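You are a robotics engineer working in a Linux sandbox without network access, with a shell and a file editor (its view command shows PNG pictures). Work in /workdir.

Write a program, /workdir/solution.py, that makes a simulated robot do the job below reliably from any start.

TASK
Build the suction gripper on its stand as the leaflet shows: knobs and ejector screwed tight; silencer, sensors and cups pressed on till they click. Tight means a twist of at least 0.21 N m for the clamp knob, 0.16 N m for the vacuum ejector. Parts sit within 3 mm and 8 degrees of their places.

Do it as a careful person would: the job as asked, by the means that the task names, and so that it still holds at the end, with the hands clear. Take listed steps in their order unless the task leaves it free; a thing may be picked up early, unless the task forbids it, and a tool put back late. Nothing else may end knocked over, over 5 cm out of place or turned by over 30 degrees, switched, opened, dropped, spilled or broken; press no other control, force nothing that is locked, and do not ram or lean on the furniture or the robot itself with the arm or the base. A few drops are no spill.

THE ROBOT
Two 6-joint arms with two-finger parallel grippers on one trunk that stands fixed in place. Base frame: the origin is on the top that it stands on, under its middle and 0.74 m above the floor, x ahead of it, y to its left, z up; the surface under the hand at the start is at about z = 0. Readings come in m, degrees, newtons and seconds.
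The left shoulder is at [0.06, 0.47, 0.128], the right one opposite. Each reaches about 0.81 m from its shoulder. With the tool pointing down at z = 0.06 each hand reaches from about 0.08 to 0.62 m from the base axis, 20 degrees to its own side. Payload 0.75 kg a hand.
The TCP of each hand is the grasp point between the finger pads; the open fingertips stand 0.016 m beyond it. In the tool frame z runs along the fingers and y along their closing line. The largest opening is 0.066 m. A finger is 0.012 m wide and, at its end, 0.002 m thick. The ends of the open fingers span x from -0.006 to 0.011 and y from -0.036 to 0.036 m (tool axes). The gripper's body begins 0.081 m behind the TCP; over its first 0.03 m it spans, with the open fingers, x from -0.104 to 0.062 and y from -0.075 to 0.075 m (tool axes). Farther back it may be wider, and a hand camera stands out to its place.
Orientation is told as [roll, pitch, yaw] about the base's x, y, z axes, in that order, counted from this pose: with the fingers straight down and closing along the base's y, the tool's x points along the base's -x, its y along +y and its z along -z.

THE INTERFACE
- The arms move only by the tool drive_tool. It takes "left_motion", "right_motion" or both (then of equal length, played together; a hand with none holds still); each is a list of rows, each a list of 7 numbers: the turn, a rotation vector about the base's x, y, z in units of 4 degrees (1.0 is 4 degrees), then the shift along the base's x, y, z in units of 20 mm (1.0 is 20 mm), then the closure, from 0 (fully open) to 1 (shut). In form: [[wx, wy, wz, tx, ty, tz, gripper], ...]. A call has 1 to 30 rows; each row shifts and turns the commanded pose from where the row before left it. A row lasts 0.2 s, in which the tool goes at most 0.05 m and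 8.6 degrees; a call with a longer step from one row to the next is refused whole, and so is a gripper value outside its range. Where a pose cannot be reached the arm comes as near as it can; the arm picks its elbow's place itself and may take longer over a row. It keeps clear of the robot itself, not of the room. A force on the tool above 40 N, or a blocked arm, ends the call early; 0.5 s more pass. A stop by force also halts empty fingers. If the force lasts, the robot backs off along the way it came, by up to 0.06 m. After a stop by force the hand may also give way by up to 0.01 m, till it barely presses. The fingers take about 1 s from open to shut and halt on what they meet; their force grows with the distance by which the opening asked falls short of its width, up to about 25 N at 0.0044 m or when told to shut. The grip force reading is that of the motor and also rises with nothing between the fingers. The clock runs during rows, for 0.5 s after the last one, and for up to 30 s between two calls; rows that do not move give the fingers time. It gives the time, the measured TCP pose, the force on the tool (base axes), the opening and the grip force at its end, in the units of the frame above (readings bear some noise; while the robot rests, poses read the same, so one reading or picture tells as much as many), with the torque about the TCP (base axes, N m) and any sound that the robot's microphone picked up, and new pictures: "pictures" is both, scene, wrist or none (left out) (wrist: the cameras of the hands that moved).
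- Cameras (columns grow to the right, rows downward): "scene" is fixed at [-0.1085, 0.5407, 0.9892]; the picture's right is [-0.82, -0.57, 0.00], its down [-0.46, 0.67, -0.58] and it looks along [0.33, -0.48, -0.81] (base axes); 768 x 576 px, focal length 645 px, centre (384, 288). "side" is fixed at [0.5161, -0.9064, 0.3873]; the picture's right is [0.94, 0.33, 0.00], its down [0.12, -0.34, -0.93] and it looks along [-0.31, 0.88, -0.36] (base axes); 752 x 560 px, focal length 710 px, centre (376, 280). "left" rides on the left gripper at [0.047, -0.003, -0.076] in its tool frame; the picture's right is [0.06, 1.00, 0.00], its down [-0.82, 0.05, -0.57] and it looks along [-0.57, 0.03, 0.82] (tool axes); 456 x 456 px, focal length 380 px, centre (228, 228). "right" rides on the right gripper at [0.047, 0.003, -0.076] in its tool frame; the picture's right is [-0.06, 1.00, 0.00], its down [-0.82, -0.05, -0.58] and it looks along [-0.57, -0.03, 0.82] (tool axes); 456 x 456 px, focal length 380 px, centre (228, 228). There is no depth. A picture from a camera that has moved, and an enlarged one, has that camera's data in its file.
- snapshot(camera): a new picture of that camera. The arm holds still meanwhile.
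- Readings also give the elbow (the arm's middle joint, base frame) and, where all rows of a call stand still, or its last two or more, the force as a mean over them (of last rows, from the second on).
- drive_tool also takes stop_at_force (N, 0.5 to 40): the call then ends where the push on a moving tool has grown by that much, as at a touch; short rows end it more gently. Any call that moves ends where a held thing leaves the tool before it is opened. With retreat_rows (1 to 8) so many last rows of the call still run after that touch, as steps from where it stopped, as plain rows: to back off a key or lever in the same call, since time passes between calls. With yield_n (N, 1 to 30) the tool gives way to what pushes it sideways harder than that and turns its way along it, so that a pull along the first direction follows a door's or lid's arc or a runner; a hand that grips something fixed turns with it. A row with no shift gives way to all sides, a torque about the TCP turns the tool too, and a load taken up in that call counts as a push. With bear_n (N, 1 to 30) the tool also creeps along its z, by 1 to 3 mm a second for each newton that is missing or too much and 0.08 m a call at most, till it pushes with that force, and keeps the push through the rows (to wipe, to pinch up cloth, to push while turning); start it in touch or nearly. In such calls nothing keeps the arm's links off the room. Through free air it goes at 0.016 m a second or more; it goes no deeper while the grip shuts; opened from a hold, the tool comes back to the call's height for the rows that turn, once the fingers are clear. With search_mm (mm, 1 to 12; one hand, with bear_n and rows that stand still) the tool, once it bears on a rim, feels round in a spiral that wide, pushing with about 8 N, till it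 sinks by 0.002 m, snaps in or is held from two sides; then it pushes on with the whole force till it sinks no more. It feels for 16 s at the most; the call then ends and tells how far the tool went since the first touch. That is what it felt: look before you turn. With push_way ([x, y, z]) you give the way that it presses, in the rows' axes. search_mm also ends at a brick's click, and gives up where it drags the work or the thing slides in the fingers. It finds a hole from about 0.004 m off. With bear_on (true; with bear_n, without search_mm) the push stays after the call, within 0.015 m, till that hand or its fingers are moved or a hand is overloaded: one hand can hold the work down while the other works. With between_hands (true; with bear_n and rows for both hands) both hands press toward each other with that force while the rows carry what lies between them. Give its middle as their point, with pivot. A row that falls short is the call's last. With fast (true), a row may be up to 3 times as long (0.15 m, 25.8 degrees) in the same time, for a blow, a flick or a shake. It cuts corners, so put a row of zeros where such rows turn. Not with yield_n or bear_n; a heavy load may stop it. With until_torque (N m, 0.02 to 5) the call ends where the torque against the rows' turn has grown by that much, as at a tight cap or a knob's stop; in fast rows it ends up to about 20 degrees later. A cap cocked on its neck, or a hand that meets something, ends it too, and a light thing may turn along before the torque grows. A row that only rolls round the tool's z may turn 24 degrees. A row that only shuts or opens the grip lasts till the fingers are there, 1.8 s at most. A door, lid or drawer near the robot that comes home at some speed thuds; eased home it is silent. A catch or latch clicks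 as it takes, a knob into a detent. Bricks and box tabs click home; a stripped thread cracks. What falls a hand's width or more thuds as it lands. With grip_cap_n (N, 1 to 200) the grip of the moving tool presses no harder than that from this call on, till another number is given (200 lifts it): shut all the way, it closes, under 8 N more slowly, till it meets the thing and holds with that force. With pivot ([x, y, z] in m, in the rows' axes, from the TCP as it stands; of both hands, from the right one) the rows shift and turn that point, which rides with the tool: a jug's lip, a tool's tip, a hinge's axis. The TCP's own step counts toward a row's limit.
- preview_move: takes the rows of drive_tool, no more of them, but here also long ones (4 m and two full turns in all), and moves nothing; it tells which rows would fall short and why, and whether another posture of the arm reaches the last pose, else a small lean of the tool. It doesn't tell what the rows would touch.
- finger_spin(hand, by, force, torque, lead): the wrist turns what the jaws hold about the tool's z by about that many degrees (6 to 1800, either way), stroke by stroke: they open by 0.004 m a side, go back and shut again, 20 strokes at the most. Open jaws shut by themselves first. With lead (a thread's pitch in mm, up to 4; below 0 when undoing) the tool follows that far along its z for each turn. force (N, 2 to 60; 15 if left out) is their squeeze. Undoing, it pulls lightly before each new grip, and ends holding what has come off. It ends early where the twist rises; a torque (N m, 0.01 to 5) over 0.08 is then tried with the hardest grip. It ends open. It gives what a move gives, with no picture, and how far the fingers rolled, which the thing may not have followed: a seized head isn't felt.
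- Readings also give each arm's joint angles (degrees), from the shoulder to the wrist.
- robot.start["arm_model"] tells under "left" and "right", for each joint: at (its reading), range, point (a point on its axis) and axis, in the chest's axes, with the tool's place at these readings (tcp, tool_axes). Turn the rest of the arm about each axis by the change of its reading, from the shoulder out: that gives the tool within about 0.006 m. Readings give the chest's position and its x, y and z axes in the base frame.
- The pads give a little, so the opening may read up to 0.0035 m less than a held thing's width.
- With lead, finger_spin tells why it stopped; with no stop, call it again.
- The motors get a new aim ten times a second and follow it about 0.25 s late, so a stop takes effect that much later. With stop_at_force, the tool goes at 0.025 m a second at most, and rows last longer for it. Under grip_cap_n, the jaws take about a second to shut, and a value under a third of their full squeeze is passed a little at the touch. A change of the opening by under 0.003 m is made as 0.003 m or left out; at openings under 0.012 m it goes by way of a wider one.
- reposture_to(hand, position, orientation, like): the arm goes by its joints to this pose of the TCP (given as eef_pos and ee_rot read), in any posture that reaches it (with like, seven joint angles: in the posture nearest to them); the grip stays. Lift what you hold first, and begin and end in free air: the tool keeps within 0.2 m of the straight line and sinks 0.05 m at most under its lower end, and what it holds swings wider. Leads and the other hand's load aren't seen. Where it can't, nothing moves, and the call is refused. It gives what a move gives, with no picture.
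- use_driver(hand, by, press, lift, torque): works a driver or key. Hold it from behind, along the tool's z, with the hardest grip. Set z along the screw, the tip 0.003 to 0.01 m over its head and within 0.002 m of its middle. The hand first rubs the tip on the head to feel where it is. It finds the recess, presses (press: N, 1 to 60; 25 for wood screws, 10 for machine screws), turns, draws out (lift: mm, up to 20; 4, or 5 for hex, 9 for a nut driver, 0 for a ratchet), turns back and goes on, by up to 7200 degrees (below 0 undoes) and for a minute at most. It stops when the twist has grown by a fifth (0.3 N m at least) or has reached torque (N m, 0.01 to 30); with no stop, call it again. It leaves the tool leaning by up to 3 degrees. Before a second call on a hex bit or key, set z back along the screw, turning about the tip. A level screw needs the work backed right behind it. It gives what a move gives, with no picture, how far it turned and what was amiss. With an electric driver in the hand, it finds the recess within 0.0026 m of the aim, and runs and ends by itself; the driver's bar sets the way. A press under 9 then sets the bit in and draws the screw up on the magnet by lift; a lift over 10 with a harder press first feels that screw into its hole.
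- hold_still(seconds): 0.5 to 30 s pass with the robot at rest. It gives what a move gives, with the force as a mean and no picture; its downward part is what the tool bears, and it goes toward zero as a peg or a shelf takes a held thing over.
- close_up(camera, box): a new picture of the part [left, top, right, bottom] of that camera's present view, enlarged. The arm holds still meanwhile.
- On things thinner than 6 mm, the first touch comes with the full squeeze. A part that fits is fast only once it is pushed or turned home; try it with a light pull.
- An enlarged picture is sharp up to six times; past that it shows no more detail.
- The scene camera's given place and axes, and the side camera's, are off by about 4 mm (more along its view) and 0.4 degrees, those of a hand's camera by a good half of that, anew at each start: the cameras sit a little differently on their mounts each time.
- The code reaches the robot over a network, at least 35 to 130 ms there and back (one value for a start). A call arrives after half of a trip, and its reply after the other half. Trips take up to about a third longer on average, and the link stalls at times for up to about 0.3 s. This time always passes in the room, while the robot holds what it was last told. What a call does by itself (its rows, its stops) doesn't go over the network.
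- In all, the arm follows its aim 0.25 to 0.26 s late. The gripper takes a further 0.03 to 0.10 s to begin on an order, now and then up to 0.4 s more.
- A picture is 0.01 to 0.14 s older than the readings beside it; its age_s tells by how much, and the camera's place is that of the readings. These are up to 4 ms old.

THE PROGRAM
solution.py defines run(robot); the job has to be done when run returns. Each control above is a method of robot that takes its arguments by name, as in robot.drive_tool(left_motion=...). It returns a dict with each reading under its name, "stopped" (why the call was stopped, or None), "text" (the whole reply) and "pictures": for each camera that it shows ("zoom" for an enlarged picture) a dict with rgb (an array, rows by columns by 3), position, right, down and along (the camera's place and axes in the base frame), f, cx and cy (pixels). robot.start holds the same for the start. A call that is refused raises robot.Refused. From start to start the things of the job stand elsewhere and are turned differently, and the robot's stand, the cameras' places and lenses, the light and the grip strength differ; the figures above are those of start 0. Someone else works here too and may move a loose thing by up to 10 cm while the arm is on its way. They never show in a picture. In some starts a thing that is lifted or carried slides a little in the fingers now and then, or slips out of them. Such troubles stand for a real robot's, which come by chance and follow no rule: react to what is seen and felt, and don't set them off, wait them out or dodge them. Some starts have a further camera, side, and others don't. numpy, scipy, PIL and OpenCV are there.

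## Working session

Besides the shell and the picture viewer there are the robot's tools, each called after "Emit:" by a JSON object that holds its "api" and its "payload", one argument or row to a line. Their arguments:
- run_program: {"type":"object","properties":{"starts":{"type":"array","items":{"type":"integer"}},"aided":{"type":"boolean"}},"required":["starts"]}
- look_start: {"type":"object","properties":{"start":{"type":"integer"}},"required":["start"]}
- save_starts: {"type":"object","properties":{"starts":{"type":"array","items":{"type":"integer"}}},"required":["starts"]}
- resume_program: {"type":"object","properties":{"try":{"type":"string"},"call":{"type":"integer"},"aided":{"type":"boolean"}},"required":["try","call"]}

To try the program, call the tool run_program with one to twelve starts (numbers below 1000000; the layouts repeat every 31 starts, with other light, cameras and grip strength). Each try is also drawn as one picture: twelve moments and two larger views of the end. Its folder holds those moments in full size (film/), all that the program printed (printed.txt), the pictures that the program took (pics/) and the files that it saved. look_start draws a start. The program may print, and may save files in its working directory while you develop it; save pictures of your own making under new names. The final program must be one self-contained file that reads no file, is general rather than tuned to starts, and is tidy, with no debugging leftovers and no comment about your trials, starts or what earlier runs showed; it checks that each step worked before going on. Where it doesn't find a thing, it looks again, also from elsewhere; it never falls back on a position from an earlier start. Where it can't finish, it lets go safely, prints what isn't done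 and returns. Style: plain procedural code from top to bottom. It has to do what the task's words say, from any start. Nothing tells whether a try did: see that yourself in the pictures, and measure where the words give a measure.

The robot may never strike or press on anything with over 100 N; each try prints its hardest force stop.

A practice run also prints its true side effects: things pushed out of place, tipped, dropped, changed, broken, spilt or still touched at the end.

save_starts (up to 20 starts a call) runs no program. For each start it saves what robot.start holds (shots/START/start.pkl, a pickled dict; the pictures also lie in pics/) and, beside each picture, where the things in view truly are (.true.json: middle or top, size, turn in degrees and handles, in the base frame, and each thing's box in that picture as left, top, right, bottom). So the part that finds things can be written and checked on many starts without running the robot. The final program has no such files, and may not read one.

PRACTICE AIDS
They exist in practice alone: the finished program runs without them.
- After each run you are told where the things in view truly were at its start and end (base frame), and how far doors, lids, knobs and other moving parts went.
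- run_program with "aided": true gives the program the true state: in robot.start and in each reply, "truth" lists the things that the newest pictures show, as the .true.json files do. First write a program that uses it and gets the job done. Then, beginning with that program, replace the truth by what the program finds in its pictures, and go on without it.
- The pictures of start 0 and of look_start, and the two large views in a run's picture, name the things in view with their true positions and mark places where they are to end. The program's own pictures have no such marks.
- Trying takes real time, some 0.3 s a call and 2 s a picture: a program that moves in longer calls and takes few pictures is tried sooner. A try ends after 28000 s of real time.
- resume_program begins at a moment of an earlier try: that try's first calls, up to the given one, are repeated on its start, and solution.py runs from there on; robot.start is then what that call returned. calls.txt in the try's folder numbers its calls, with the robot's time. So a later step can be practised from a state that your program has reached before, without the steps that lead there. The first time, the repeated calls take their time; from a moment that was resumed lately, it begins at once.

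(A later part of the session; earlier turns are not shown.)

```bash
cd /workdir && cat src/d_models.py src/e_parts.py src/f_room.py
```

```text
# ---------------------------------------------------------------- the fixtures, the parts and the hand (mm)

STAND = shape(
    block("grey", 0, 12, 79.1, 124.1) + rod("black", 12, 35.1, 30.9) + block("white", 11, 12.2, 6.6, 60, -68, 0)[:1] + oblong(12.2, 6.6, 60, -68, 0)
    + [i for s in PAIR for i in lathe("steel", [(35.1, 3.9), (44, 3.9), (46.1, 2.5)], 0, 21 * s)
       + block("black", 12, 35.8, 14.8, 9.8, 0, 85 * s)]
    + [i for s in PAIR for t in PAIR for i in rod("black", 12, 55.5, 6.8, 58 * t, 85 * s)
       + [("ring", 68 * t, 113 * s, 12.8, 4.5)]])
TRAY = shape(
    block("wood", 0, 14, 90, 120) + [("ring", 81 * t, 111 * s, 15, 4.5) for s in PAIR for t in PAIR]
    + [i for y in (-90, -30, 30, 90) for i in rod("steel", 14, 20, 2.7, -65, y) + rod("steel", 14, 22, 4.2, 0, y)]
    + rod("steel", 14, 19.3, 2.7, 65, 30) + rod("steel", 14, 20.4, 4, 65, 90)
    + [("ring", 65, y, 14, 5.75) for y in (-90, -30)])
LEAFLET = shape(loop([(0, -209, 2), (0, 209, 2), (150.6, 209, 262.3), (150.6, -209, 262.3)]))
LEAFLET_BULK = [(shape(block("white", 0, 302, 6, 211, 5, 0)), pose(R=rot_y(30 * DEG))),
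                (shape(block("white", 0, 12, 110, 211, 115, 0) + block("white", 0, 110, 60, 211, 135, 0)), pose())]
TRUNK = shape(rod("robot", 0, 45, 56) + rod("robot", 45, 110, 46) + rod("robot", 110, 800, 30, -8, 0)
              + [i for s in PAIR for i in rod("robot", 0, 12, 104, 60, 470 * s) + rod("robot", 12, 78, 56, 60, 470 * s)
                 + rod("robot", 78, 160, 42, 60, 470 * s) + block("robot", 0, 45, 80, 52, -60, 470 * s)])


def finger_edges(width):
    return shape([line for s in PAIR for y in [s * width / MM / 2] for line in (
        ("line", 9, y, 16, -1.4, y, 16), ("line", 9, y, 16, 17.4, y + 2.24 * s, -12),
        ("line", -1.4, y, 16, -10.4, y + 2.24 * s, -12))])


def finger_corners(width, s):
    corners = np.array([(9, 0, 16), (-1.4, 0, 16), (9, 2, 16), (23, 5, -36), (25, 5, -46), (25, 22, -46),
                        (19, 18, -24), (-27, 5, -40), (-27, 22, -40), (-20, 5, -75), (20, 5, -60), (20, 22, -60)])
    return (corners * MM + [0, width / 2, 0]) * [1, s, 1]


def finger_cloud():
    """Points on one finger, y counted from its gripping face."""
    points = []
    for back in (0, 3, 6, 10, 14, 19, 25, 32, 40, 48, 56, 66, 78, 90):
        low, high = (-1.4 - 0.45 * back, 9 + 0.28 * back) if back < 60 else (-27, 27) if back < 70 else (-20, 20)
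        for x in np.linspace(low, high, 4 if back < 12 else 6):
            points += [(x, 0.08 * min(back, 60), 16 - back), (x, min(1.5 + 0.42 * back, 23), 16 - back)]
    return np.array(points) * MM


FINGER = finger_cloud()
PALM = np.array([(x, y, -92, 12) for x in (-8, 8) for y in range(-66, 67, 12)]
                + [(x, y, -101, 6) for x in (-30, 30) for y in range(-60, 61, 15)]
                + [(52, 0, -84, 14), (38, 0, -93, 8), (-8, 0, -130, 36), (-8, 0, -165, 36), (0, 0, -200, 40)]
                + [(x, y, z, 11) for x, z in ((-101, -112), (-109, -126), (-86, -122), (-72, -133), (-55, -142))
                   for y in (-15, 0, 15)]) * MM


def spots(model, colour):
    """Points spread over those faces of a shape that have one colour."""
    points = []
    for hull, paint in zip(model["hulls"], model["colour"]):
        low, high = hull[:16:2], hull[16::2]
        if paint == colour:
            rings = 1 + int(min(high[0, 2] - low[0, 2], 0.025) / 0.005)
            points += [low + (k + 0.5) / rings * (high - low) for k in range(rings)]
            points += [end.mean(0) + s * (end - end.mean(0))[k::2] for end in (low, high) for k, s in enumerate((0.6, 0.85))]
    return np.unique(np.vstack(points).round(6), axis=0) if points else np.zeros((0, 3))


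def holds(leans, heights, depths, swivel=0):
    """Ways to hold a part: the fingers' lean against its axis, the height on the axis, the depth from the
    fingertips, and the hand's swivel (90 degrees: by the end faces)."""
    return [(lean * DEG, height * MM, depth * MM, swivel * DEG)
            for lean in sorted({s * a for a in leans for s in PAIR}) for height in heights for depth in depths]


def part_kind(items, count, colour, rests, width, entry, usual, spare=(), bulk=None, spins=None):
    """A kind of part. It stands on z = 0 as it is built in; rests are the tilts at which it can lie (degrees);
    entry is how far it goes onto its seat; the spare holds are for getting it out of a tight place;
    spins are the turns about its axis that leave it the same, if it is not round."""
    model = shape(items)
    bulk = shape(bulk) if bulk else model
    return {"model": model, "bulk": bulk, "skin": outline(bulk, np.ones(3), 6 * MM)[0], "count": count,
            "spots": {paint: spots(bulk, paint) for paint in (colour, "brass")}, "colour": colour,
            "rests": np.array(rests) * DEG, "width": width * MM, "entry": entry * MM, "spins": spins,
            "holds": usual, "spare": list(spare)}


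KINDS = {
    "spine": part_kind(
        block("silver", 0, 20, 15, 108) + lathe("steel", [(20, 4.5), (31.3, 4.5), (32, 3.8)])
        + [i for s in PAIR for i in lathe("steel", [(20, 3.95), (45, 3.95), (46, 2.95)], 0, 85 * s)
           + [("ring", 0, 44 * s, 20, 5)] + block("silver", 20, 24.9, 15, 2.45, 0, 67.5 * s)
           + block("silver", 20, 24.9, 15, 2.45, 0, 102.5 * s)],
        1, "silver", [0], 30, 10, holds((0, 15, 30), [12], (8, 5)), holds([45], [12], [5]), spins=(np.pi / 2, -np.pi / 2)),
    "cross arm": part_kind(
        block("blue", 0, 12, 73, 13) + [("ring", 0, 0, 12, 4.45)]
        + [i for x in (-58, 58) for i in lathe("steel", [(16, 4.95), (41.9, 4.95), (43, 3.85)], x)
           + lathe("brass", [(43, 3.5), (49.7, 3.5), (51, 2.35)], x) + [("cone", x, 0, 12, 16, 8.2, 8.2, "steel")]],
        2, "blue", [0], 26, 26, holds([0], [10], [6]) + holds([15], [10], [4.7]) + holds([30], [10], [4]),
        spins=(0, np.pi)),
    "knob": part_kind(
        rod("brass", 0, 9.5, 8.1) + star(9.5, 14) + star(18.5, 14) + star(20, 12.6)
        + [("ring", 0, 0, 20, 4.75), ("cone", 0, 0, 9.5, 18.5, 12.9, 12.9, "black")]
        + [("cone", 11.4 * np.cos(a), 11.4 * np.sin(a), 9.5, 18.5, 3.6, 3.6, "black") for a in np.arange(6) * np.pi / 3],
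        2, "black", [0, 54, 90, 180], 29, 14,
        holds([0], [14], (8, 5)) + holds((25, 45), [14], (6, 4)) + holds([135], [13], [2.5]),
        holds([0], [16], [2.5]) + holds((70, 90, 110, 160), [14], [3]),
        bulk=rod("brass", 0, 9.5, 8.1) + rod("black", 9.5, 20, 15)),
    "ejector": part_kind(
        lathe("red", [(0, 13.9), (14.4, 13.9), (29.3, 13.9), (30, 13.2)]) + [("ring", 0, 0, 0, 5.5)]
        + lathe("brass", [(30, 3.5), (37, 3.5), (38, 2.6)]),
        1, "red", [90, 0], 28, 12, holds([0], [20], (11, 6)) + holds((40, 45, 50, 90), [16], (8, 5)),
        holds((60, 90, 120), (7, 15, 23), [5]) + holds([90], [19], [8], 90)),
    "silencer": part_kind(
        lathe("white", [(0, 9), (22, 9), (24, 7)]) + [("ring", 0, 0, 0, 4.7)],
        1, "white", [90, 0, 180], 18, 8, holds((0, 20), [15], (8, 5)) + holds((45, 52, 60, 90, 135), [14], (5, 3.5)),
        holds((60, 90, 120), (5, 18), [4]) + holds([90], [12], [6], 90)),
    "sensor": part_kind(
        lathe("brass", [(0, 3.7), (1.3, 5), (11, 5)]) + rod("steel", 11, 41, 8)
        + lathe("orange", [(41, 8), (52, 8), (53, 7)])[1:],
        2, "orange", [90], 16, 11,
        holds((0, 20), [44], [9]) + holds((45, 52, 60), [41], (4.5, 3.5)) + holds((70, 90, 110), [30], [4.5]),
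        holds((60, 90, 120), (16, 22, 38, 47), [4]) + holds([90], [26.5], [5], 90)),
    "spring": part_kind(
        rod("yellow", 1.5, 24.5, 8.45) + [("ring", 0, 0, z, 5.3) for z in (0.5, 25.5)],
        4, "yellow", [0, 90], 17, 35, holds((0, 20, 35), [16], (9, 5)) + holds((45, 52, 60, 90), [14], (4.5, 3.5)),
        holds((0, 30), [21], [4]) + holds((60, 90, 120), (6, 20), [4]) + holds([90], [13], [6], 90),
        bulk=rod("yellow", 0, 26, 8.6)),
    "cup": part_kind(
        lathe("green", [(0, 8.7), (10, 9), (12, 15), (14, 16), (16.1, 14.3), (24, 17.5)]) + [("ring", 0, 0, 0, 4.6)],
        4, "green", [0, 59, 82, 150, 180], 34, 8,
        holds((0, 15, 30, 45, 60), [19], (9, 6)) + holds([90], [17], [2.5]) + holds((125, 140), [3.5], [4]),
        holds((0, 30, 60, 90, 120), [19], [4])),
}


def middle(part):
    return apply(part["T"], KINDS[part["kind"]]["model"]["middle"])


def tilt_of(T):
    return angle(T[:3, 2], EZ)


def level_at(p):
    """The height of what lies under a point: the stand's plate, the tray or the table."""
    for T, half, top in ((S["stand"], (0.08, 0.125), 0.012), (S["tray"], (0.09, 0.12), 0.014)):
        if (abs(apply(inv(T), p)[:2]) < half).all():
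            return top
    return 0.0


def resting(kind, p, yaw, tilt):
    """The pose of a part that lies with its middle over a point."""
    R = rot_z(yaw) @ rot_y(tilt)
    centre = R @ KINDS[kind]["model"]["middle"]
    return pose((p[0] - centre[0], p[1] - centre[1], level_at(p) - (KINDS[kind]["skin"] @ R[2]).min()), R)

# ---------------------------------------------------------------- clearances

PARKED = {"left": np.array([0.33, 0.51, 0.27]), "right": np.array([0.33, -0.51, 0.27])}
# The robot keeps its hands out of these zones round its arms' feet and its trunk.
KEEP_OUT = shape([i for s in PAIR for i in rod("robot", -60, 85, 112, 60, 470 * s)]
                 + rod("robot", -60, 110, 76) + rod("robot", 110, 800, 55, -8, 0))


def other_side(side):
    return "left" if side == "right" else "right"


def fixtures():
    return [(STAND, S["stand"]), (TRAY, S["tray"])]


def furniture():
    return [(TRUNK, pose())] + [(model, S["leaflet"] @ T) for model, T in LEAFLET_BULK]


def placed_shape(part):
    return KINDS[part["kind"]]["bulk"], part["T"]


def solids(things):
    """All cones and boxes of some placed shapes: centres, axes, half sizes, roundness and reach."""
    centres, axes, halves, rounds = [], [], [], []
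    for model, T in things:
        for rows, is_round in ((model["cone"], True), (model["box"], False)):
            half = rows[:, 4:].max(1, initial=0)[:, None] * [1, 1] if is_round else rows[:, 4:]
            centres.append(apply(T, np.c_[rows[:, :2], rows[:, 2:4].mean(1)]))
            halves.append(np.c_[half, (rows[:, 3] - rows[:, 2]) / 2])
            axes += [T[:3, :3]] * len(rows)
            rounds += [is_round] * len(rows)
    centres, axes, halves = np.vstack(centres), np.array(axes), np.vstack(halves)
    return centres, axes, halves, np.array(rounds), np.einsum("mij,mj->mi", abs(axes), halves)


OWN_ZONES = solids([(KEEP_OUT, pose())])


def others_than(*but):
    """The parts that are not in a hand, except the given ones."""
    return [p for p in S["parts"] if all(p is not b for b in (*but, *S["held"].values()))]


def room(*but, more=()):
    """Everything that a hand has to keep off, except the given parts."""
    return solids(fixtures() + furniture() + [placed_shape(p) for p in [*others_than(*but), *more]])


def distance(space, P, radius=0.0, far=0.03):
    """The least gap between balls round the points P and the solids of a room."""
    centres, axes, halves, rounds, reach = space
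    pad = far + np.max(radius)
    near = ((centres + reach > P.min(0) - pad) & (centres - reach < P.max(0) + pad)).all(1)
    if not near.any():
        return far
    local = abs((P[None] - centres[near, None]) @ axes[near])
    out = local - halves[near, None]
    rings = rounds[near]
    out[rings, :, 0] = np.hypot(local[rings, :, 0], local[rings, :, 1]) - halves[near][rings, :1]
    out[rings, :, 1] = -1
    gaps = np.sqrt((np.maximum(out, 0) ** 2).sum(2)) + np.minimum(out.max(2), 0)
    return min(far, float((gaps - radius).min()))


def finger_points(width):
    one = FINGER + [0, width / 2, 0]
    return np.vstack([one, one * [1, -1, 1]])


def finger_gap(space, T, width):
    return distance(space, apply(T, finger_points(width)))


def body_gap(space, side, T, q):
    """The least gap of the hand's body and the forearm to the room, the table, the upper arm and the other hand."""
    elbow, wrist = apply(S["base"][side], arm_points(q))
    palm, radius = apply(T, PALM[:, :3]), PALM[:, 3]
    forearm = wrist + np.linspace(0.15, 1, 7)[:, None] * (elbow - wrist)
    upper = SHOULDER[side] + np.linspace(0.15, 0.7, 6)[:, None] * (elbow - SHOULDER[side])
    other = PARKED[other_side(side)] + 0.11 * EZ
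    return min(distance(space, palm, radius), distance(space, forearm, 0.035), (palm[:, 2] - radius).min(),
               (np.linalg.norm(palm[:, None] - upper, axis=2) - radius[:, None]).min() - 0.03,
               (np.linalg.norm(palm - other, axis=1) - radius).min() - 0.13)


def own_gap(T, width):
    """How far the hand stays outside the robot's own zones."""
    return min(finger_gap(OWN_ZONES, T, width), distance(OWN_ZONES, apply(T, PALM[:, :3]), PALM[:, 3]))


def reach(side, T, spare=3 * DEG):
    """Joint angles for a true tool pose, if the arm gets there with room to spare."""
    q = inverse(side, T)
    if q is None or q[2] < 29 * DEG or q[4] < 18 * DEG:
        return None
    read = q - S["offsets"][side]
    return q if (read > Q_LOW + spare).all() and (read < Q_HIGH - spare).all() else None
```

```bash
cd /workdir && cat src/g_move.py
```

```text
# ---------------------------------------------------------------- moving the arms

OPEN = 0.066
SLACK = np.array([0.12, 0.68, 0.33, 0.08, 0.14, 0.16]) * DEG    # how far each joint trails its command, by friction
STIFFNESS = np.array([43, 265, 227, 10.4, 37, 10.4])    # of each joint, in N m a radian


def call(name, **arguments):
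    try:
        reply = getattr(S["robot"], name)(**arguments)
    except S["robot"].Refused as refusal:
        raise RuntimeError("the robot refused: %s" % refusal)
    S["snaps"] += "snap" in str(reply.get("heard"))
    if "left_eef_pos" in reply:
        S["reply"] = reply
        for side in SIDES:
            q = read_angles(side, read_pose(reply, side))
            S["q"][side] = S["q"][side] if q is None else q
        update_hands()
    return reply


def update_hands():
    S["at"] = {side: forward(side, S["q"][side] + S["offsets"][side]) for side in SIDES}
    for side, part in S["held"].items():
        if part:
            part["T"] = S["at"][side] @ part["in_hand"]


def opening(side):
    return S["reply"][side + "_grip_width"]


def row(A, B, side):
    return [float(v) for v in (*rotvec(B[:3, :3] @ A[:3, :3].T) / (4 * DEG), *(B[:3, 3] - A[:3, 3]) / 0.02,
                               S["closure"][side])]


def rows_to(A, B, side):
    n = int(max(np.linalg.norm(B[:3, 3] - A[:3, 3]) / 0.049, np.linalg.norm(rotvec(B @ inv(A))) / (8.5 * DEG))) + 1
    return [row(between(A, B, i / n), between(A, B, (i + 1) / n), side) for i in range(n)]


def command(q, lead):
    """The pose to ask for, so that the soft joints come to rest at these readings."""
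    T = arm_pose(q)
    swung = rot_z(q[0]) @ rot_y(q[1] + q[2])
    droop = [np.cross(axis, T[:3, 2])[2] for axis in (swung[:, 1], swung[:, 2], swung @ rot_z(q[3])[:, 1])]
    fore = np.sin(q[1] + q[2])
    sag = [0, 0.4 * droop[0] - 1.22 * np.sin(q[1] + CRANK) - 0.36 * fore, -0.39 * fore, 0.43 * droop[1],
           0.38 * droop[2], 0]
    return arm_pose(q + np.array(sag) * DEG + SLACK * lead)


def drive(side, rows, **options):
    """Play rows on one arm. Raises an error if the hand loses what it holds."""
    reply = call("drive_tool", **{side + "_motion": rows}, **options)
    if not reply["stopped"] and "out of reach" in reply["text"]:
        reply["stopped"] = "out of reach"
    if reply["stopped"]:
        S["lead"][side], S["aim"][side] = np.zeros(6), S["q"][side]
    part = S["held"][side]
    if part and S["closure"][side] == 1 and opening(side) < 0.4 * KINDS[part["kind"]]["width"]:
        S["held"][side] = None
        lose(part)
        raise RuntimeError("the %s slipped out of the hand" % part["kind"])
    return reply


def follow(side, path, rest=0, **options):
    """Drive along true joint angles, leading each joint by what its friction takes."""
    begin = S["q"][side]
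    scatter = 0.3 * np.clip(S["aim"][side] - begin, -0.3 * DEG, 0.3 * DEG)
    lead = S["lead"][side].copy()
    rows, before, aim = [], begin, command(begin + scatter, lead)
    for q in path:
        q = q - S["offsets"][side]
        lead = np.clip(lead + (q - before) / (0.25 * DEG + 0.3 * SLACK), -1, 1)
        ahead = command(q, lead)
        rows += rows_to(aim, ahead, side)
        before, aim = q, ahead
    rows += [row(aim, aim, side)] * rest
    S["aim"][side] = before
    pictures = options.pop("pictures", None)
    while rows:
        now, rows = (rows, []) if len(rows) <= 30 else (rows[:26], rows[26:])
        wanted = {"pictures": pictures} if pictures and not rows else {}
        reply = drive(side, now, **options, **wanted)
        if reply["stopped"]:
            raise RuntimeError("the %s arm was stopped: %s" % (side, reply["stopped"]))
    stuck = abs(S["q"][side] - begin) < 0.08 * DEG
    S["lead"][side] = np.where(stuck, np.clip(lead + (before - S["q"][side]) / SLACK, -1, 1), lead)
    return reply


def eased(n):
    s = np.arange(1, n + 1) / n
    return 0.6 * s + 0.2 * (1 - np.cos(np.pi * s))


def swing(side, q0, q1):
    """An even path in joint space."""
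    samples = [forward(side, q0 + s * (q1 - q0)) for s in np.linspace(0, 1, 5)]
    n = max(max(np.linalg.norm(b[:3, 3] - a[:3, 3]) / 0.036, np.linalg.norm(rotvec(b @ inv(a))) / (6.5 * DEG))
            for a, b in zip(samples, samples[1:]))
    return [q0 + s * (q1 - q0) for s in eased(int(4 * n) + 1)]


def line(side, A, B, pace=0.02):
    """Joint angles along a straight line."""
    n = int(max(np.linalg.norm(B[:3, 3] - A[:3, 3]) / pace, np.linalg.norm(rotvec(B @ inv(A))) / (5 * DEG))) + 1
    path = [inverse(side, between(A, B, s)) for s in (0, *eased(n))]
    if any(q is None for q in path) or abs(np.diff(path, axis=0)).max() > 0.6:
        raise RuntimeError("a straight move is out of reach")
    return path[1:]


def straight(side, T, pace=0.02, **options):
    return follow(side, line(side, S["at"][side], T, pace), **options)


def way_up(side, height):
    """A path that raises the hand: straight up, or by the shoulder where the arm cannot do that."""
    goal, q = shifted(S["at"][side], height * EZ), S["q"][side] + S["offsets"][side]
    if reach(side, goal, 0) is not None and reach(side, S["at"][side], 0) is not None:
        return line(side, S["at"][side], goal, 0.012)
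    return swing(side, q, q - [0, height / 0.5, 0, 0, 0, 0])


def miss(side, T, point=(0.004, 0, 0.016)):
    return apply(T, point) - apply(S["at"][side], point)


def settle(side, T, within=0.5 * MM, point=(0.004, 0, 0.016), tries=4):
    """Correct the hand's pose in small steps till a point of it is in place."""
    for _ in range(tries):
        if np.linalg.norm(miss(side, T, point)) < within and np.linalg.norm(rotvec(T @ inv(S["at"][side]))) < 0.7 * DEG:
            return
        straight(side, T, 0.004)


def arm_gap(space, side, q, width, floor=0.0):
    """The least gap of an arm and what it holds to the room and to a level over the table."""
    T, held = forward(side, q), S["held"][side]
    gap = min(body_gap(space, side, T, q), finger_gap(space, T, width), T[2, 3] - 0.016 - floor, own_gap(T, width) + 0.012)
    if held:
        points = apply(T @ held["in_hand"], KINDS[held["kind"]]["skin"])
        gap = min(gap, distance(space, points), points[:, 2].min() - floor)
    return gap


def is_clear(space, side, path, width, ends, margin):
    """Whether a path keeps a margin to everything, which may shrink towards its ends: (place, gap there).
    Away from them the hand also has to pass over parts that nobody has seen."""
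    for q in path:
        p = forward(side, q)[:3, 3]
        floor = min(0.042, *(np.linalg.norm((p - end)[:2]) for end, _ in ends))
        wanted = min(margin, *(gap - 0.25 * abs(gap) - 0.001 + 0.1 * np.linalg.norm(p - end) for end, gap in ends))
        if arm_gap(space, side, q, width, floor) < wanted:
            return False
    return True


def raised(side, q, height, most=0.57):
    """The same wrist angles with the wrist at least so high, drawn in as far as that needs."""
    T = forward(side, q)
    out = (T[:3, 3] - HAND * T[:3, 2] - SHOULDER[side])
    rise = max(height - T[2, 3], 0)
    radius = np.hypot(*out[:2])
    inward = radius - np.clip(radius, 0.22, min(most, np.sqrt(max(0.585 ** 2 - (out[2] + rise) ** 2, 0.05))))
    up = inverse(side, shifted(T, rise * EZ - inward * unit(out * [1, 1, 0])))
    if up is None:
        return q
    up[3:] = np.where(abs(up[3:] - q[3:]) > 1, q[3:], up[3:])
    return np.clip(up, Q_LOW + S["offsets"][side] + 2 * DEG, Q_HIGH + S["offsets"][side] - 2 * DEG)


def route(side, goal, space):
    """The lowest way through free air to some joint angles."""
    here = S["q"][side] + S["offsets"][side]
    width = max(opening(side), OPEN * (1 - S["closure"][side]))
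    ends = [(forward(side, q)[:3, 3], arm_gap(space, side, q, width)) for q in (here, goal)]
    ways = [[]]
    for most in (0.57, 0.45, 0.33):
        for height in (0.11, 0.15, 0.19, 0.24):
            a, b = raised(side, here, height, most), raised(side, goal, height, most)
            ways += [[a], [b], [a, b], [a, np.r_[a[:3], b[3:]], b], [a, np.r_[b[:3], a[3:]], b]]
    for margin in (0.018, 0.009, 0.004) if ends[1][1] > 0 else ():
        for vias in ways:
            stops = [here] + vias + [goal]
            path = [q for a, b in zip(stops, stops[1:]) if abs(a - b).max() > 1e-6 for q in swing(side, a, b)] or [goal]
            if is_clear(space, side, path, width, ends, margin):
                return path
    raise RuntimeError("there is no clear way for the %s arm" % side)


def travel(side, T, **options):
    park(other_side(side))
    S["busy"], goal = side, inverse(side, T)
    if goal is None:
        raise RuntimeError("a place is out of the %s arm's reach" % side)
    return follow(side, route(side, goal, room()), **options)


def set_opening(side, width):
    S["closure"][side] = float(np.clip(1 - width / OPEN, 0, 1))


def grip(side, width, **options):
    set_opening(side, width)
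    return drive(side, [row(pose(), pose(), side)], **options)


def roll(side, by, step=23 * DEG, **options):
    """Turn the hand about its own axis. Gives the angle turned and whether the turn was stopped."""
    begin, n = S["q"][side][5], int(abs(by) / step) + 1
    one = row(pose(), pose(R=turn(command(S["q"][side], S["lead"][side])[:3, 2] * by / n)), side)
    stopped = drive(side, [one] * n, **options)["stopped"]
    S["aim"][side] = S["q"][side]
    return S["q"][side][5] - begin, bool(stopped)


def bearing(side):
    """How hard the hand pushes down, the joints' friction included."""
    return S["reply"].get(side + "_mean force", S["reply"][side + "_force"])[2]


def twist(side):
    """How hard the hand twists about its own axis."""
    return -np.array(S["reply"][side + "_wrist_torque"]) @ arm_pose(S["q"][side])[:3, 2]


def feel_round(side, way):
    """Bear lightly along a true direction and feel round in a small spiral till the held part sinks."""
    q = inverse(side, shifted(S["at"][side], 0.004 * way))
    if q is not None:
        told_way = unit(arm_pose(q - S["offsets"][side])[:3, 3] - arm_pose(S["q"][side])[:3, 3])
        drive(side, [row(pose(), pose(), side)] * 2, bear_n=6, search_mm=3, push_way=told_way.tolist())
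        S["lead"][side], S["aim"][side] = np.zeros(6), S["q"][side]


def press(side, point, way, forces):
    """Press a point of the hand ever harder along a true direction till something snaps, then ease off.
    Each joint is led by what its share of the force bends it, so the push stays straight."""
    q, snaps, begin = S["q"][side], S["snaps"], apply(S["at"][side], point)
    levers = np.array([apply(forward(side, q + S["offsets"][side] + 1e-6 * e), point) - begin for e in np.eye(6)]) / 1e-6
    slack = arm_angles(command(q, np.zeros(6)))
    asked = command(S["aim"][side], S["lead"][side])
    for force in (*forces, 0):
        if force and (S["snaps"] > snaps or bearing(side) > 35 or np.linalg.norm(apply(S["at"][side], point) - begin) > 0.008):
            continue
        ahead = arm_pose(slack + levers @ way * force / STIFFNESS)
        rows = [row(between(asked, ahead, i / 3), between(asked, ahead, (i + 1) / 3), side) for i in range(3)]
        stopped = drive(side, rows + [row(ahead, ahead, side)] * 3)["stopped"]
        note('press', force, np.array(S["reply"].get(side + "_mean force", [0])), (apply(S["at"][side], point) - begin) * 1000, S["snaps"] - snaps)
        if stopped:
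            return
        asked = ahead
    S["lead"][side], S["aim"][side] = np.zeros(6), q


def tool_pose(p, yaw=0.0, tilt=0.0):
    """Fingers down, then leant so that the camera's side comes down, then turned about the vertical."""
    return pose(p, rot_z(yaw) @ rot_y(-tilt) @ DOWN)


def backed(T, far):
    return shifted(T, -far * T[:3, 2])


def park(side):
    T = tool_pose(PARKED[side])
    if np.linalg.norm(S["at"][side][:3, 3] - T[:3, 3]) > 0.04:
        S["busy"] = side
        follow(side, route(side, inverse(side, T), room()))
```

```bash
cd /workdir && cat src/h_look.py src/j_survey.py
```

```text
# ---------------------------------------------------------------- hand cameras and calibration

def camera_pose(picture):
    u, _, v = np.linalg.svd(np.c_[picture["right"], picture["down"], picture["along"]])
    return pose(picture["position"], u @ v)


def view_of(picture, T):
    tone, grain = tone_of(picture["rgb"])
    return {"T": T, "f": picture["f"], "c": np.array([picture["cx"], picture["cy"]]) - 0.5, "rgb": picture["rgb"],
            "tone": tone, "grain": grain, "free": np.ones(tone.shape[:2], np.uint8), "arms": dict(S["q"])}


def hand_view(side, picture, masked=True):
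    """A hand camera's picture with the camera's true pose; the fingers are blanked out."""
    q = read_angles(side, camera_pose(picture) @ inv(S["told_mount"][side]))
    tool = forward(side, q + S["offsets"][side])
    view = view_of(picture, tool @ S["mount"][side])
    view.update(side=side, q=q, tool=tool)
    for s in PAIR if masked else ():
        corners = project(view, apply(tool, finger_corners(opening(side), s)))[0]
        hull = cv2.convexHull(np.clip(corners, -20000, 20000).round().astype(np.int32))
        cv2.fillConvexPoly(view["free"], hull, 0)
        cv2.polylines(view["free"], [hull], True, 0, 3 + int(picture["f"] / 130))
    return view


def snap(side):
    return hand_view(side, call("snapshot", camera=side)["pictures"][side])


def zoom(view, points, margin=14):
    """An enlarged picture of some points, from where the hand stands."""
    px = project(view, points)[0]
    size = view["free"].shape[0]
    half = np.clip((px.max(0) - px.min(0)).max() / 2 + margin, 55, size / 2)
    u, v = np.clip((px.max(0) + px.min(0)) / 2, half, size - half)
    box = [int(u - half), int(v - half), int(u - half) + int(2 * half), int(v - half) + int(2 * half)]
    return hand_view(view["side"], call("close_up", camera=view["side"], box=box)["pictures"]["zoom"])


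def halved(view):
    """The same view at half size."""
    rgb = cv2.resize(view["rgb"], None, fx=0.5, fy=0.5, interpolation=cv2.INTER_AREA)
    tone, grain = tone_of(rgb)
    kept = {key: view[key] for key in ("T", "arms", "side", "q", "tool")}
    return dict(kept, f=view["f"] / 2, c=(view["c"] - 0.5) / 2, rgb=rgb, tone=tone, grain=grain,
                free=view["free"][::2, ::2].copy())


def find_fingers(side, picture):
    """Where the camera sits, by the outline of the open fingers."""
    view = view_of(picture, S["mount"][side])
    model = finger_edges(opening(side))
    guess = slide(view, model, pose(), 36)[0][1]
    T, agree, _, _ = fit([view], model, guess, belief([0, 0, 0.016], 4, 0.05), reaches=(6, 5, 4, 3, 2, 1.2, 1.2))
    if agree > 0.75:
        S["finger_marks"].append((side, apply(inv(view["T"]) @ T, [0.004, 0, 0.016])))


def calibrated(x):
    """The stand, the tray, the joint offsets and the camera mounts that a parameter vector stands for."""
    stand = pose((x[0], x[1], 0), rot_z(x[2]))
    out = {"stand": stand, "tray": stand @ pose((x[3], x[4], 0), rot_z(x[5])), "offsets": {}, "mount": {},
           "base": {}}
    for side, p in zip(SIDES, (x[6:23], x[23:40])):
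        told = S["told_mount"][side]
        out["offsets"][side] = p[:6]
        out["mount"][side] = pose(told[:3, 3] + p[6:9], turn(p[9:12]) @ told[:3, :3])
        out["base"][side] = pose(SHOULDER[side] + p[12:15], turn([p[15], p[16], 0]))
    return out


def sighting_misfit(state, sighting):
    side, q, name, seen, root = sighting
    camera = state["base"][side] @ arm_pose(q + state["offsets"][side]) @ state["mount"][side]
    error = inv(seen) @ inv(camera) @ state[name]
    return root @ np.r_[error[:3, 3], cv2.Rodrigues(error[:3, :3])[0][:, 0]]


def calibrate():
    """Solve for the joint offsets, the camera mounts and the fixtures' places from all sightings so far."""
    arm = np.r_[np.array([1.2, 0.4, 0.4, 3, 3, 3]) * DEG, [3 * MM] * 3, [0.25 * DEG] * 3, 4 * MM, 4 * MM, MM,
                [0.3 * DEG] * 2]
    doubt = np.r_[0.2, 0.2, 3 * DEG, 0.01, 0.01, 2 * DEG, arm, arm]
    usual = np.r_[0.3, 0, 0, 0.01, -0.3, np.zeros(35)]
    x = S["x"]
    for _ in range(3):
        states = [calibrated(x + 1e-6 * e) for e in np.vstack([np.zeros(40), np.eye(40)])]
        H, g = np.diag(doubt ** -2), (usual - x) / doubt ** 2
        terms = [(s[0], lambda state, s=s: sighting_misfit(state, s)) for s in S["sightings"]]
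        terms += [(side, lambda state, side=side, mark=mark:
                   (apply(state["mount"][side], mark) - [0.004, 0, 0.016]) / np.array([0.3, 0.3, 0.8]) / MM)
                  for side, mark in S["finger_marks"]]
        for side, misfit in terms:
            r, J = misfit(states[0]), np.zeros((40, 6))
            for k in [*range(6), *(range(6, 23) if side == "left" else range(23, 40))]:
                J[k, :len(r)] = (misfit(states[k + 1]) - r) / 1e-6
            weight = 1 / (1 + r @ r / 40) if len(S["sightings"]) > 4 else 1
            H += weight * J @ J.T
            g -= weight * J[:, :len(r)] @ r
        step = np.linalg.solve(H, g)
        x = x + step
        if abs(step).max() < 2e-4:
            break
    before = S["stand"]
    S.update(calibrated(x), x=x)
    for part in S["parts"]:
        part["T"] = S["stand"] @ inv(before) @ part["T"]
    update_hands()


def note_sighting(view, name, T, info):
    """Keep a fixture's pose as a camera saw it, with its weight in the fixture's own frame."""
    axes = np.kron(np.eye(2), T[:3, :3])
    arm = apply(inv(T), view["T"][:3, 3])
    lever = np.eye(6)
    lever[:3, 3:] = np.cross(np.eye(3), arm)
    noise = lever @ np.diag(np.r_[[0.25 * MM] * 3, [0.06 * DEG] * 3] ** 2) @ lever.T
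    root = np.linalg.cholesky(np.linalg.inv(6 * axes.T @ np.linalg.inv(info) @ axes + noise)).T
    S["sightings"].append((view["side"], view["q"], name, inv(view["T"]) @ T, root))


def search_fixture(view, model, T, radius, yaws, scales=(0,)):
    """A fixture's pose in a picture whose camera pose is only roughly known."""
    tries = []
    for yaw in yaws:
        for scale in scales:
            guess = shifted(T @ pose(R=rot_z(yaw * DEG)), scale * (T[:3, 3] - view["T"][:3, 3]))
            tries += slide(view, model, guess, radius, keep=2)
    tries.sort(key=lambda t: -t[0])
    fits = [fit([view], model, guess, belief(guess[:3, 3], 20, 6), reaches=(6, 5, 4, 3, 2, 1.2, 1.2))
            for _, guess in tries[:4]]
    return max(fits, key=lambda f: f[1]) if fits else (T, 0, 0, None)


def sight_fixtures(view):
    """Use a view for the calibration, if it shows the stand or the tray."""
    side = view["side"]
    known = sum(s[0] == side for s in S["sightings"])
    found = False
    for name, model in (("stand", STAND), ("tray", TRAY)):
        if len(seen_edges(view, model, S[name])[0]) < 130 or (name == "tray" and not known):
            continue
        if known >= 3:
            T, agree, count, info = search_fixture(view, model, S[name], 14, (0,))
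        else:
            T, agree, count, info = search_fixture(view, model, S[name], 50 if known else 150, (-8, -4, 0, 4, 8),
                                                   (-0.06, 0, 0.06))
        if agree > 0.58 and count > 110:
            note_sighting(view, name, T, info)
            found = True
    if found:
        calibrate()
        view["tool"] = forward(side, view["q"] + S["offsets"][side])
        view["T"] = view["tool"] @ S["mount"][side]
    return found


SWEET = unit(np.array([-0.33, 0, 1.0]))    # the line of sight just clear of the fingertips, in the tool's axes


def look_pose(side, point, distances, yaws, tilts, space):
    """The handiest tool pose that shows a point, or None."""
    here = S["q"][side] + S["offsets"][side]
    options = []
    for rank, far in enumerate(distances):
        for order, tilt in enumerate(tilts):
            for yaw in yaws:
                T = tool_pose((0, 0, 0), yaw, tilt)
                T[:3, 3] = point - T[:3, :3] @ (S["mount"][side][:3, 3] + far * SWEET)
                q = reach(side, T)
                if q is not None:
                    options.append((rank + 0.7 * order + abs(q - here).max() + 0.3 * abs(q[5]), T, q))
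    for _, T, q in sorted(options, key=lambda o: o[0]):
        if arm_gap(space, side, q, OPEN) > 0.015:
            return T
    return None


ALL_ROUND = np.arange(-180, 180, 20) * DEG


def view_after(side, path):
    return hand_view(side, follow(side, path, rest=1, pictures="wrist")["pictures"][side])


def view_from(side, T):
    if not S["held"][side]:
        set_opening(side, OPEN)
    return hand_view(side, travel(side, T, rest=1, pictures="wrist")["pictures"][side])


def look(side, point, distances=(0.17, 0.21, 0.26), yaws=ALL_ROUND, tilts=(0, 0.3, -0.3, 0.6)):
    """Go and take a picture of a point; None if the arm has no pose for that."""
    T = look_pose(side, np.asarray(point, float), distances, yaws, tilts, room())
    return None if T is None else view_from(side, T)


def begin(robot):
    start = robot.start
    S.update(robot=robot, reply=start, parts=[], built={}, sightings=[], finger_marks=[], balance={}, lens={},
             busy="right", failed=[], trying=(None, None), snaps=0,
             q={side: read_angles(side, read_pose(start, side)) for side in SIDES},
             told_mount={side: inv(read_pose(start, side)) @ camera_pose(start["pictures"][side]) for side in SIDES},
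             lead={side: np.zeros(6) for side in SIDES}, closure=dict.fromkeys(SIDES, 0.0), held=dict.fromkeys(SIDES),
             x=np.r_[0.3, 0, 0, 0.01, -0.3, np.zeros(35)], leaflet=pose((0.6, 0, 0)))
    S.update(calibrated(S["x"]), aim=dict(S["q"]))
    update_hands()
    for side in SIDES:
        find_fingers(side, start["pictures"][side])
    calibrate()


def level_search(view, model, centre, radius):
    """The pose of a fixture that stands on the table, from a fixed camera."""
    tries = []
    for yaw in range(-12, 13, 4):
        tries += slide(view, model, pose((*centre, 0), rot_z(yaw * DEG)), radius, keep=2)
    tries.sort(key=lambda t: -t[0])
    fits = []
    for _, T in tries[:5]:
        p = on_level(view, project(view, T[:3, 3])[0], 0)[0]
        fits.append(fit([view], model, pose(p, T[:3, :3]), belief(p, (20, 20, 2), (0.3, 0.3, 6)),
                        reaches=(6, 5, 4, 3, 2, 1.2, 1.2)))
    return max(fits, key=lambda f: f[1]) if fits else (None, 0)


def scene_view():
    picture = call("snapshot", camera="scene")["pictures"]["scene"]
    return view_of(picture, camera_pose(picture))


def find_fixtures():
    view = scene_view()
    T, agree = level_search(view, STAND, (0.29, 0.03), 0.16 * view["f"] / np.linalg.norm(view["T"][:3, 3] - [0.3, 0, 0]))[:2]
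    if agree > 0.5:
        S["x"][:3] = T[0, 3], T[1, 3], rotvec(T)[2]
        S.update(calibrated(S["x"]))
    T, agree = level_search(view, LEAFLET, S["stand"][:2, 3] + [0.2, 0], 80)[:2]
    S["leaflet"] = T if agree > 0.5 else shifted(S["stand"], [0.17, 0, 0])

# ---------------------------------------------------------------- looking round

CELLS = np.array([(x, y, 0.02) for x in np.arange(-0.07, 0.63, 0.025) for y in np.arange(-0.6, 0.63, 0.025)])


def cells_shown(view, usable):
    """Which cells of the bench a camera shows from near enough and steeply enough."""
    way = CELLS - view["T"][:3, 3]
    far = np.linalg.norm(way, axis=1)
    return in_sight(dict(free=usable), project(view, CELLS)[0], 24) & (far < 0.44) & (-way[:, 2] > 0.6 * far)


def take_in(view):
    """Use a hand camera's view for the calibration, the list of parts and the record of what has been seen."""
    sight_fixtures(view)
    if sum(s[0] == view["side"] for s in S["sightings"]) >= 3:
        detect(view)
        shown = cells_shown(view, cv2.erode(view["bench"].astype(np.uint8), np.ones((25, 25), np.uint8)))
        shown[shown] = ~hidden(STAND, apply(inv(S["stand"]), view["T"][:3, 3]), apply(inv(S["stand"]), CELLS[shown]))
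        S["unseen"][shown] = 0


def calibrate_arm(side):
    """Look at the stand from several sides until the arm's true pose is known."""
    toward = np.arctan2(*(S["stand"][:3, 3] - SHOULDER[side])[1::-1])
    out = 1 if side == "left" else -1
    for turned, tilt, far in ((0, 0, 0.28), (60, -0.3, 0.24), (120, 0.2, 0.22), (40, 0.5, 0.2), (-20, 0.5, 0.2),
                              (-70, 0.2, 0.22), (-110, -0.3, 0.24), (-40, -0.3, 0.2)):
        yaws = toward + (turned * out + np.array([0, 15, -15, 30, -30])) * DEG
        view = look(side, apply(S["stand"], [0, 0.03 * out, 0.02]), (far, far + 0.04, far - 0.03), yaws,
                    (tilt, tilt + 0.2, tilt - 0.2))
        if view:
            S["lens"][side] = {"f": view["f"], "c": view["c"], "free": cv2.erode(view["free"], np.ones((31, 31), np.uint8))}
            find_fingers(side, dict(view, cx=view["c"][0] + 0.5, cy=view["c"][1] + 0.5))
            take_in(view)
    if sum(s[0] == side for s in S["sightings"]) < 3:
        raise RuntimeError("the %s hand's camera does not find the stand" % side)


def vantage_points(side, far):
    """Tool poses that look down on the bench, each with its joint angles and the cells that it shows."""
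    out = []
    for x in np.arange(0.02, 0.6, 0.11):
        for y in np.arange(-0.55, 0.6, 0.11):
            for yaw in np.arange(0, 360, 45) * DEG:
                for tilt in (-0.5, -0.2):
                    T = tool_pose((0, 0, 0), yaw, tilt)
                    camera = T @ S["mount"][side]
                    T[:3, 3] = np.array([x, y, 0]) - far * camera[:3, 2] - camera[:3, 3]
                    q = reach(side, T, 8 * DEG)
                    if q is not None:
                        lens = dict(S["lens"][side], T=T @ S["mount"][side])
                        out.append((side, T, q, cells_shown(lens, lens["free"])))
    return out


def search(sides, done, far=0.34):
    """Look over the cells not yet seen, the most telling view first, until done() or nothing is left."""
    points = [point for side in sides for point in vantage_points(side, far)]
    while points and not done():
        gains = [S["unseen"] @ shown / (1 + abs(q - S["q"][side]).max() + 2 * (side != S["busy"]))
                 for side, _, q, shown in points]
        side, T, q, shown = points.pop(int(np.argmax(gains)))
        if max(gains) < 0.8:
            return
        if arm_gap(room(), side, q, OPEN) > 0.02:
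            S["unseen"][shown] *= 0.25
            take_in(view_from(side, T))


def all_found():
    return all(sum(p["kind"] == kind and p["merit"] > SURE for p in S["parts"]) >= K["count"]
               for kind, K in KINDS.items())


def first_look():
    """Find the fixtures, calibrate both arms on the stand and list the parts."""
    for side in SIDES:
        park(side)
    find_fixtures()
    space = solids(furniture())
    S["open_cells"] = np.array([distance(space, cell[None]) > 0.008 for cell in CELLS], float)
    for side, half in (("right", CELLS[:, 1] < 0), ("left", CELLS[:, 1] >= 0)):
        S["unseen"] = S["open_cells"] * half
        calibrate_arm(side)
        search([side], all_found)
    S["unseen"] = S["open_cells"].copy()
    search(SIDES, all_found, 0.28)
```

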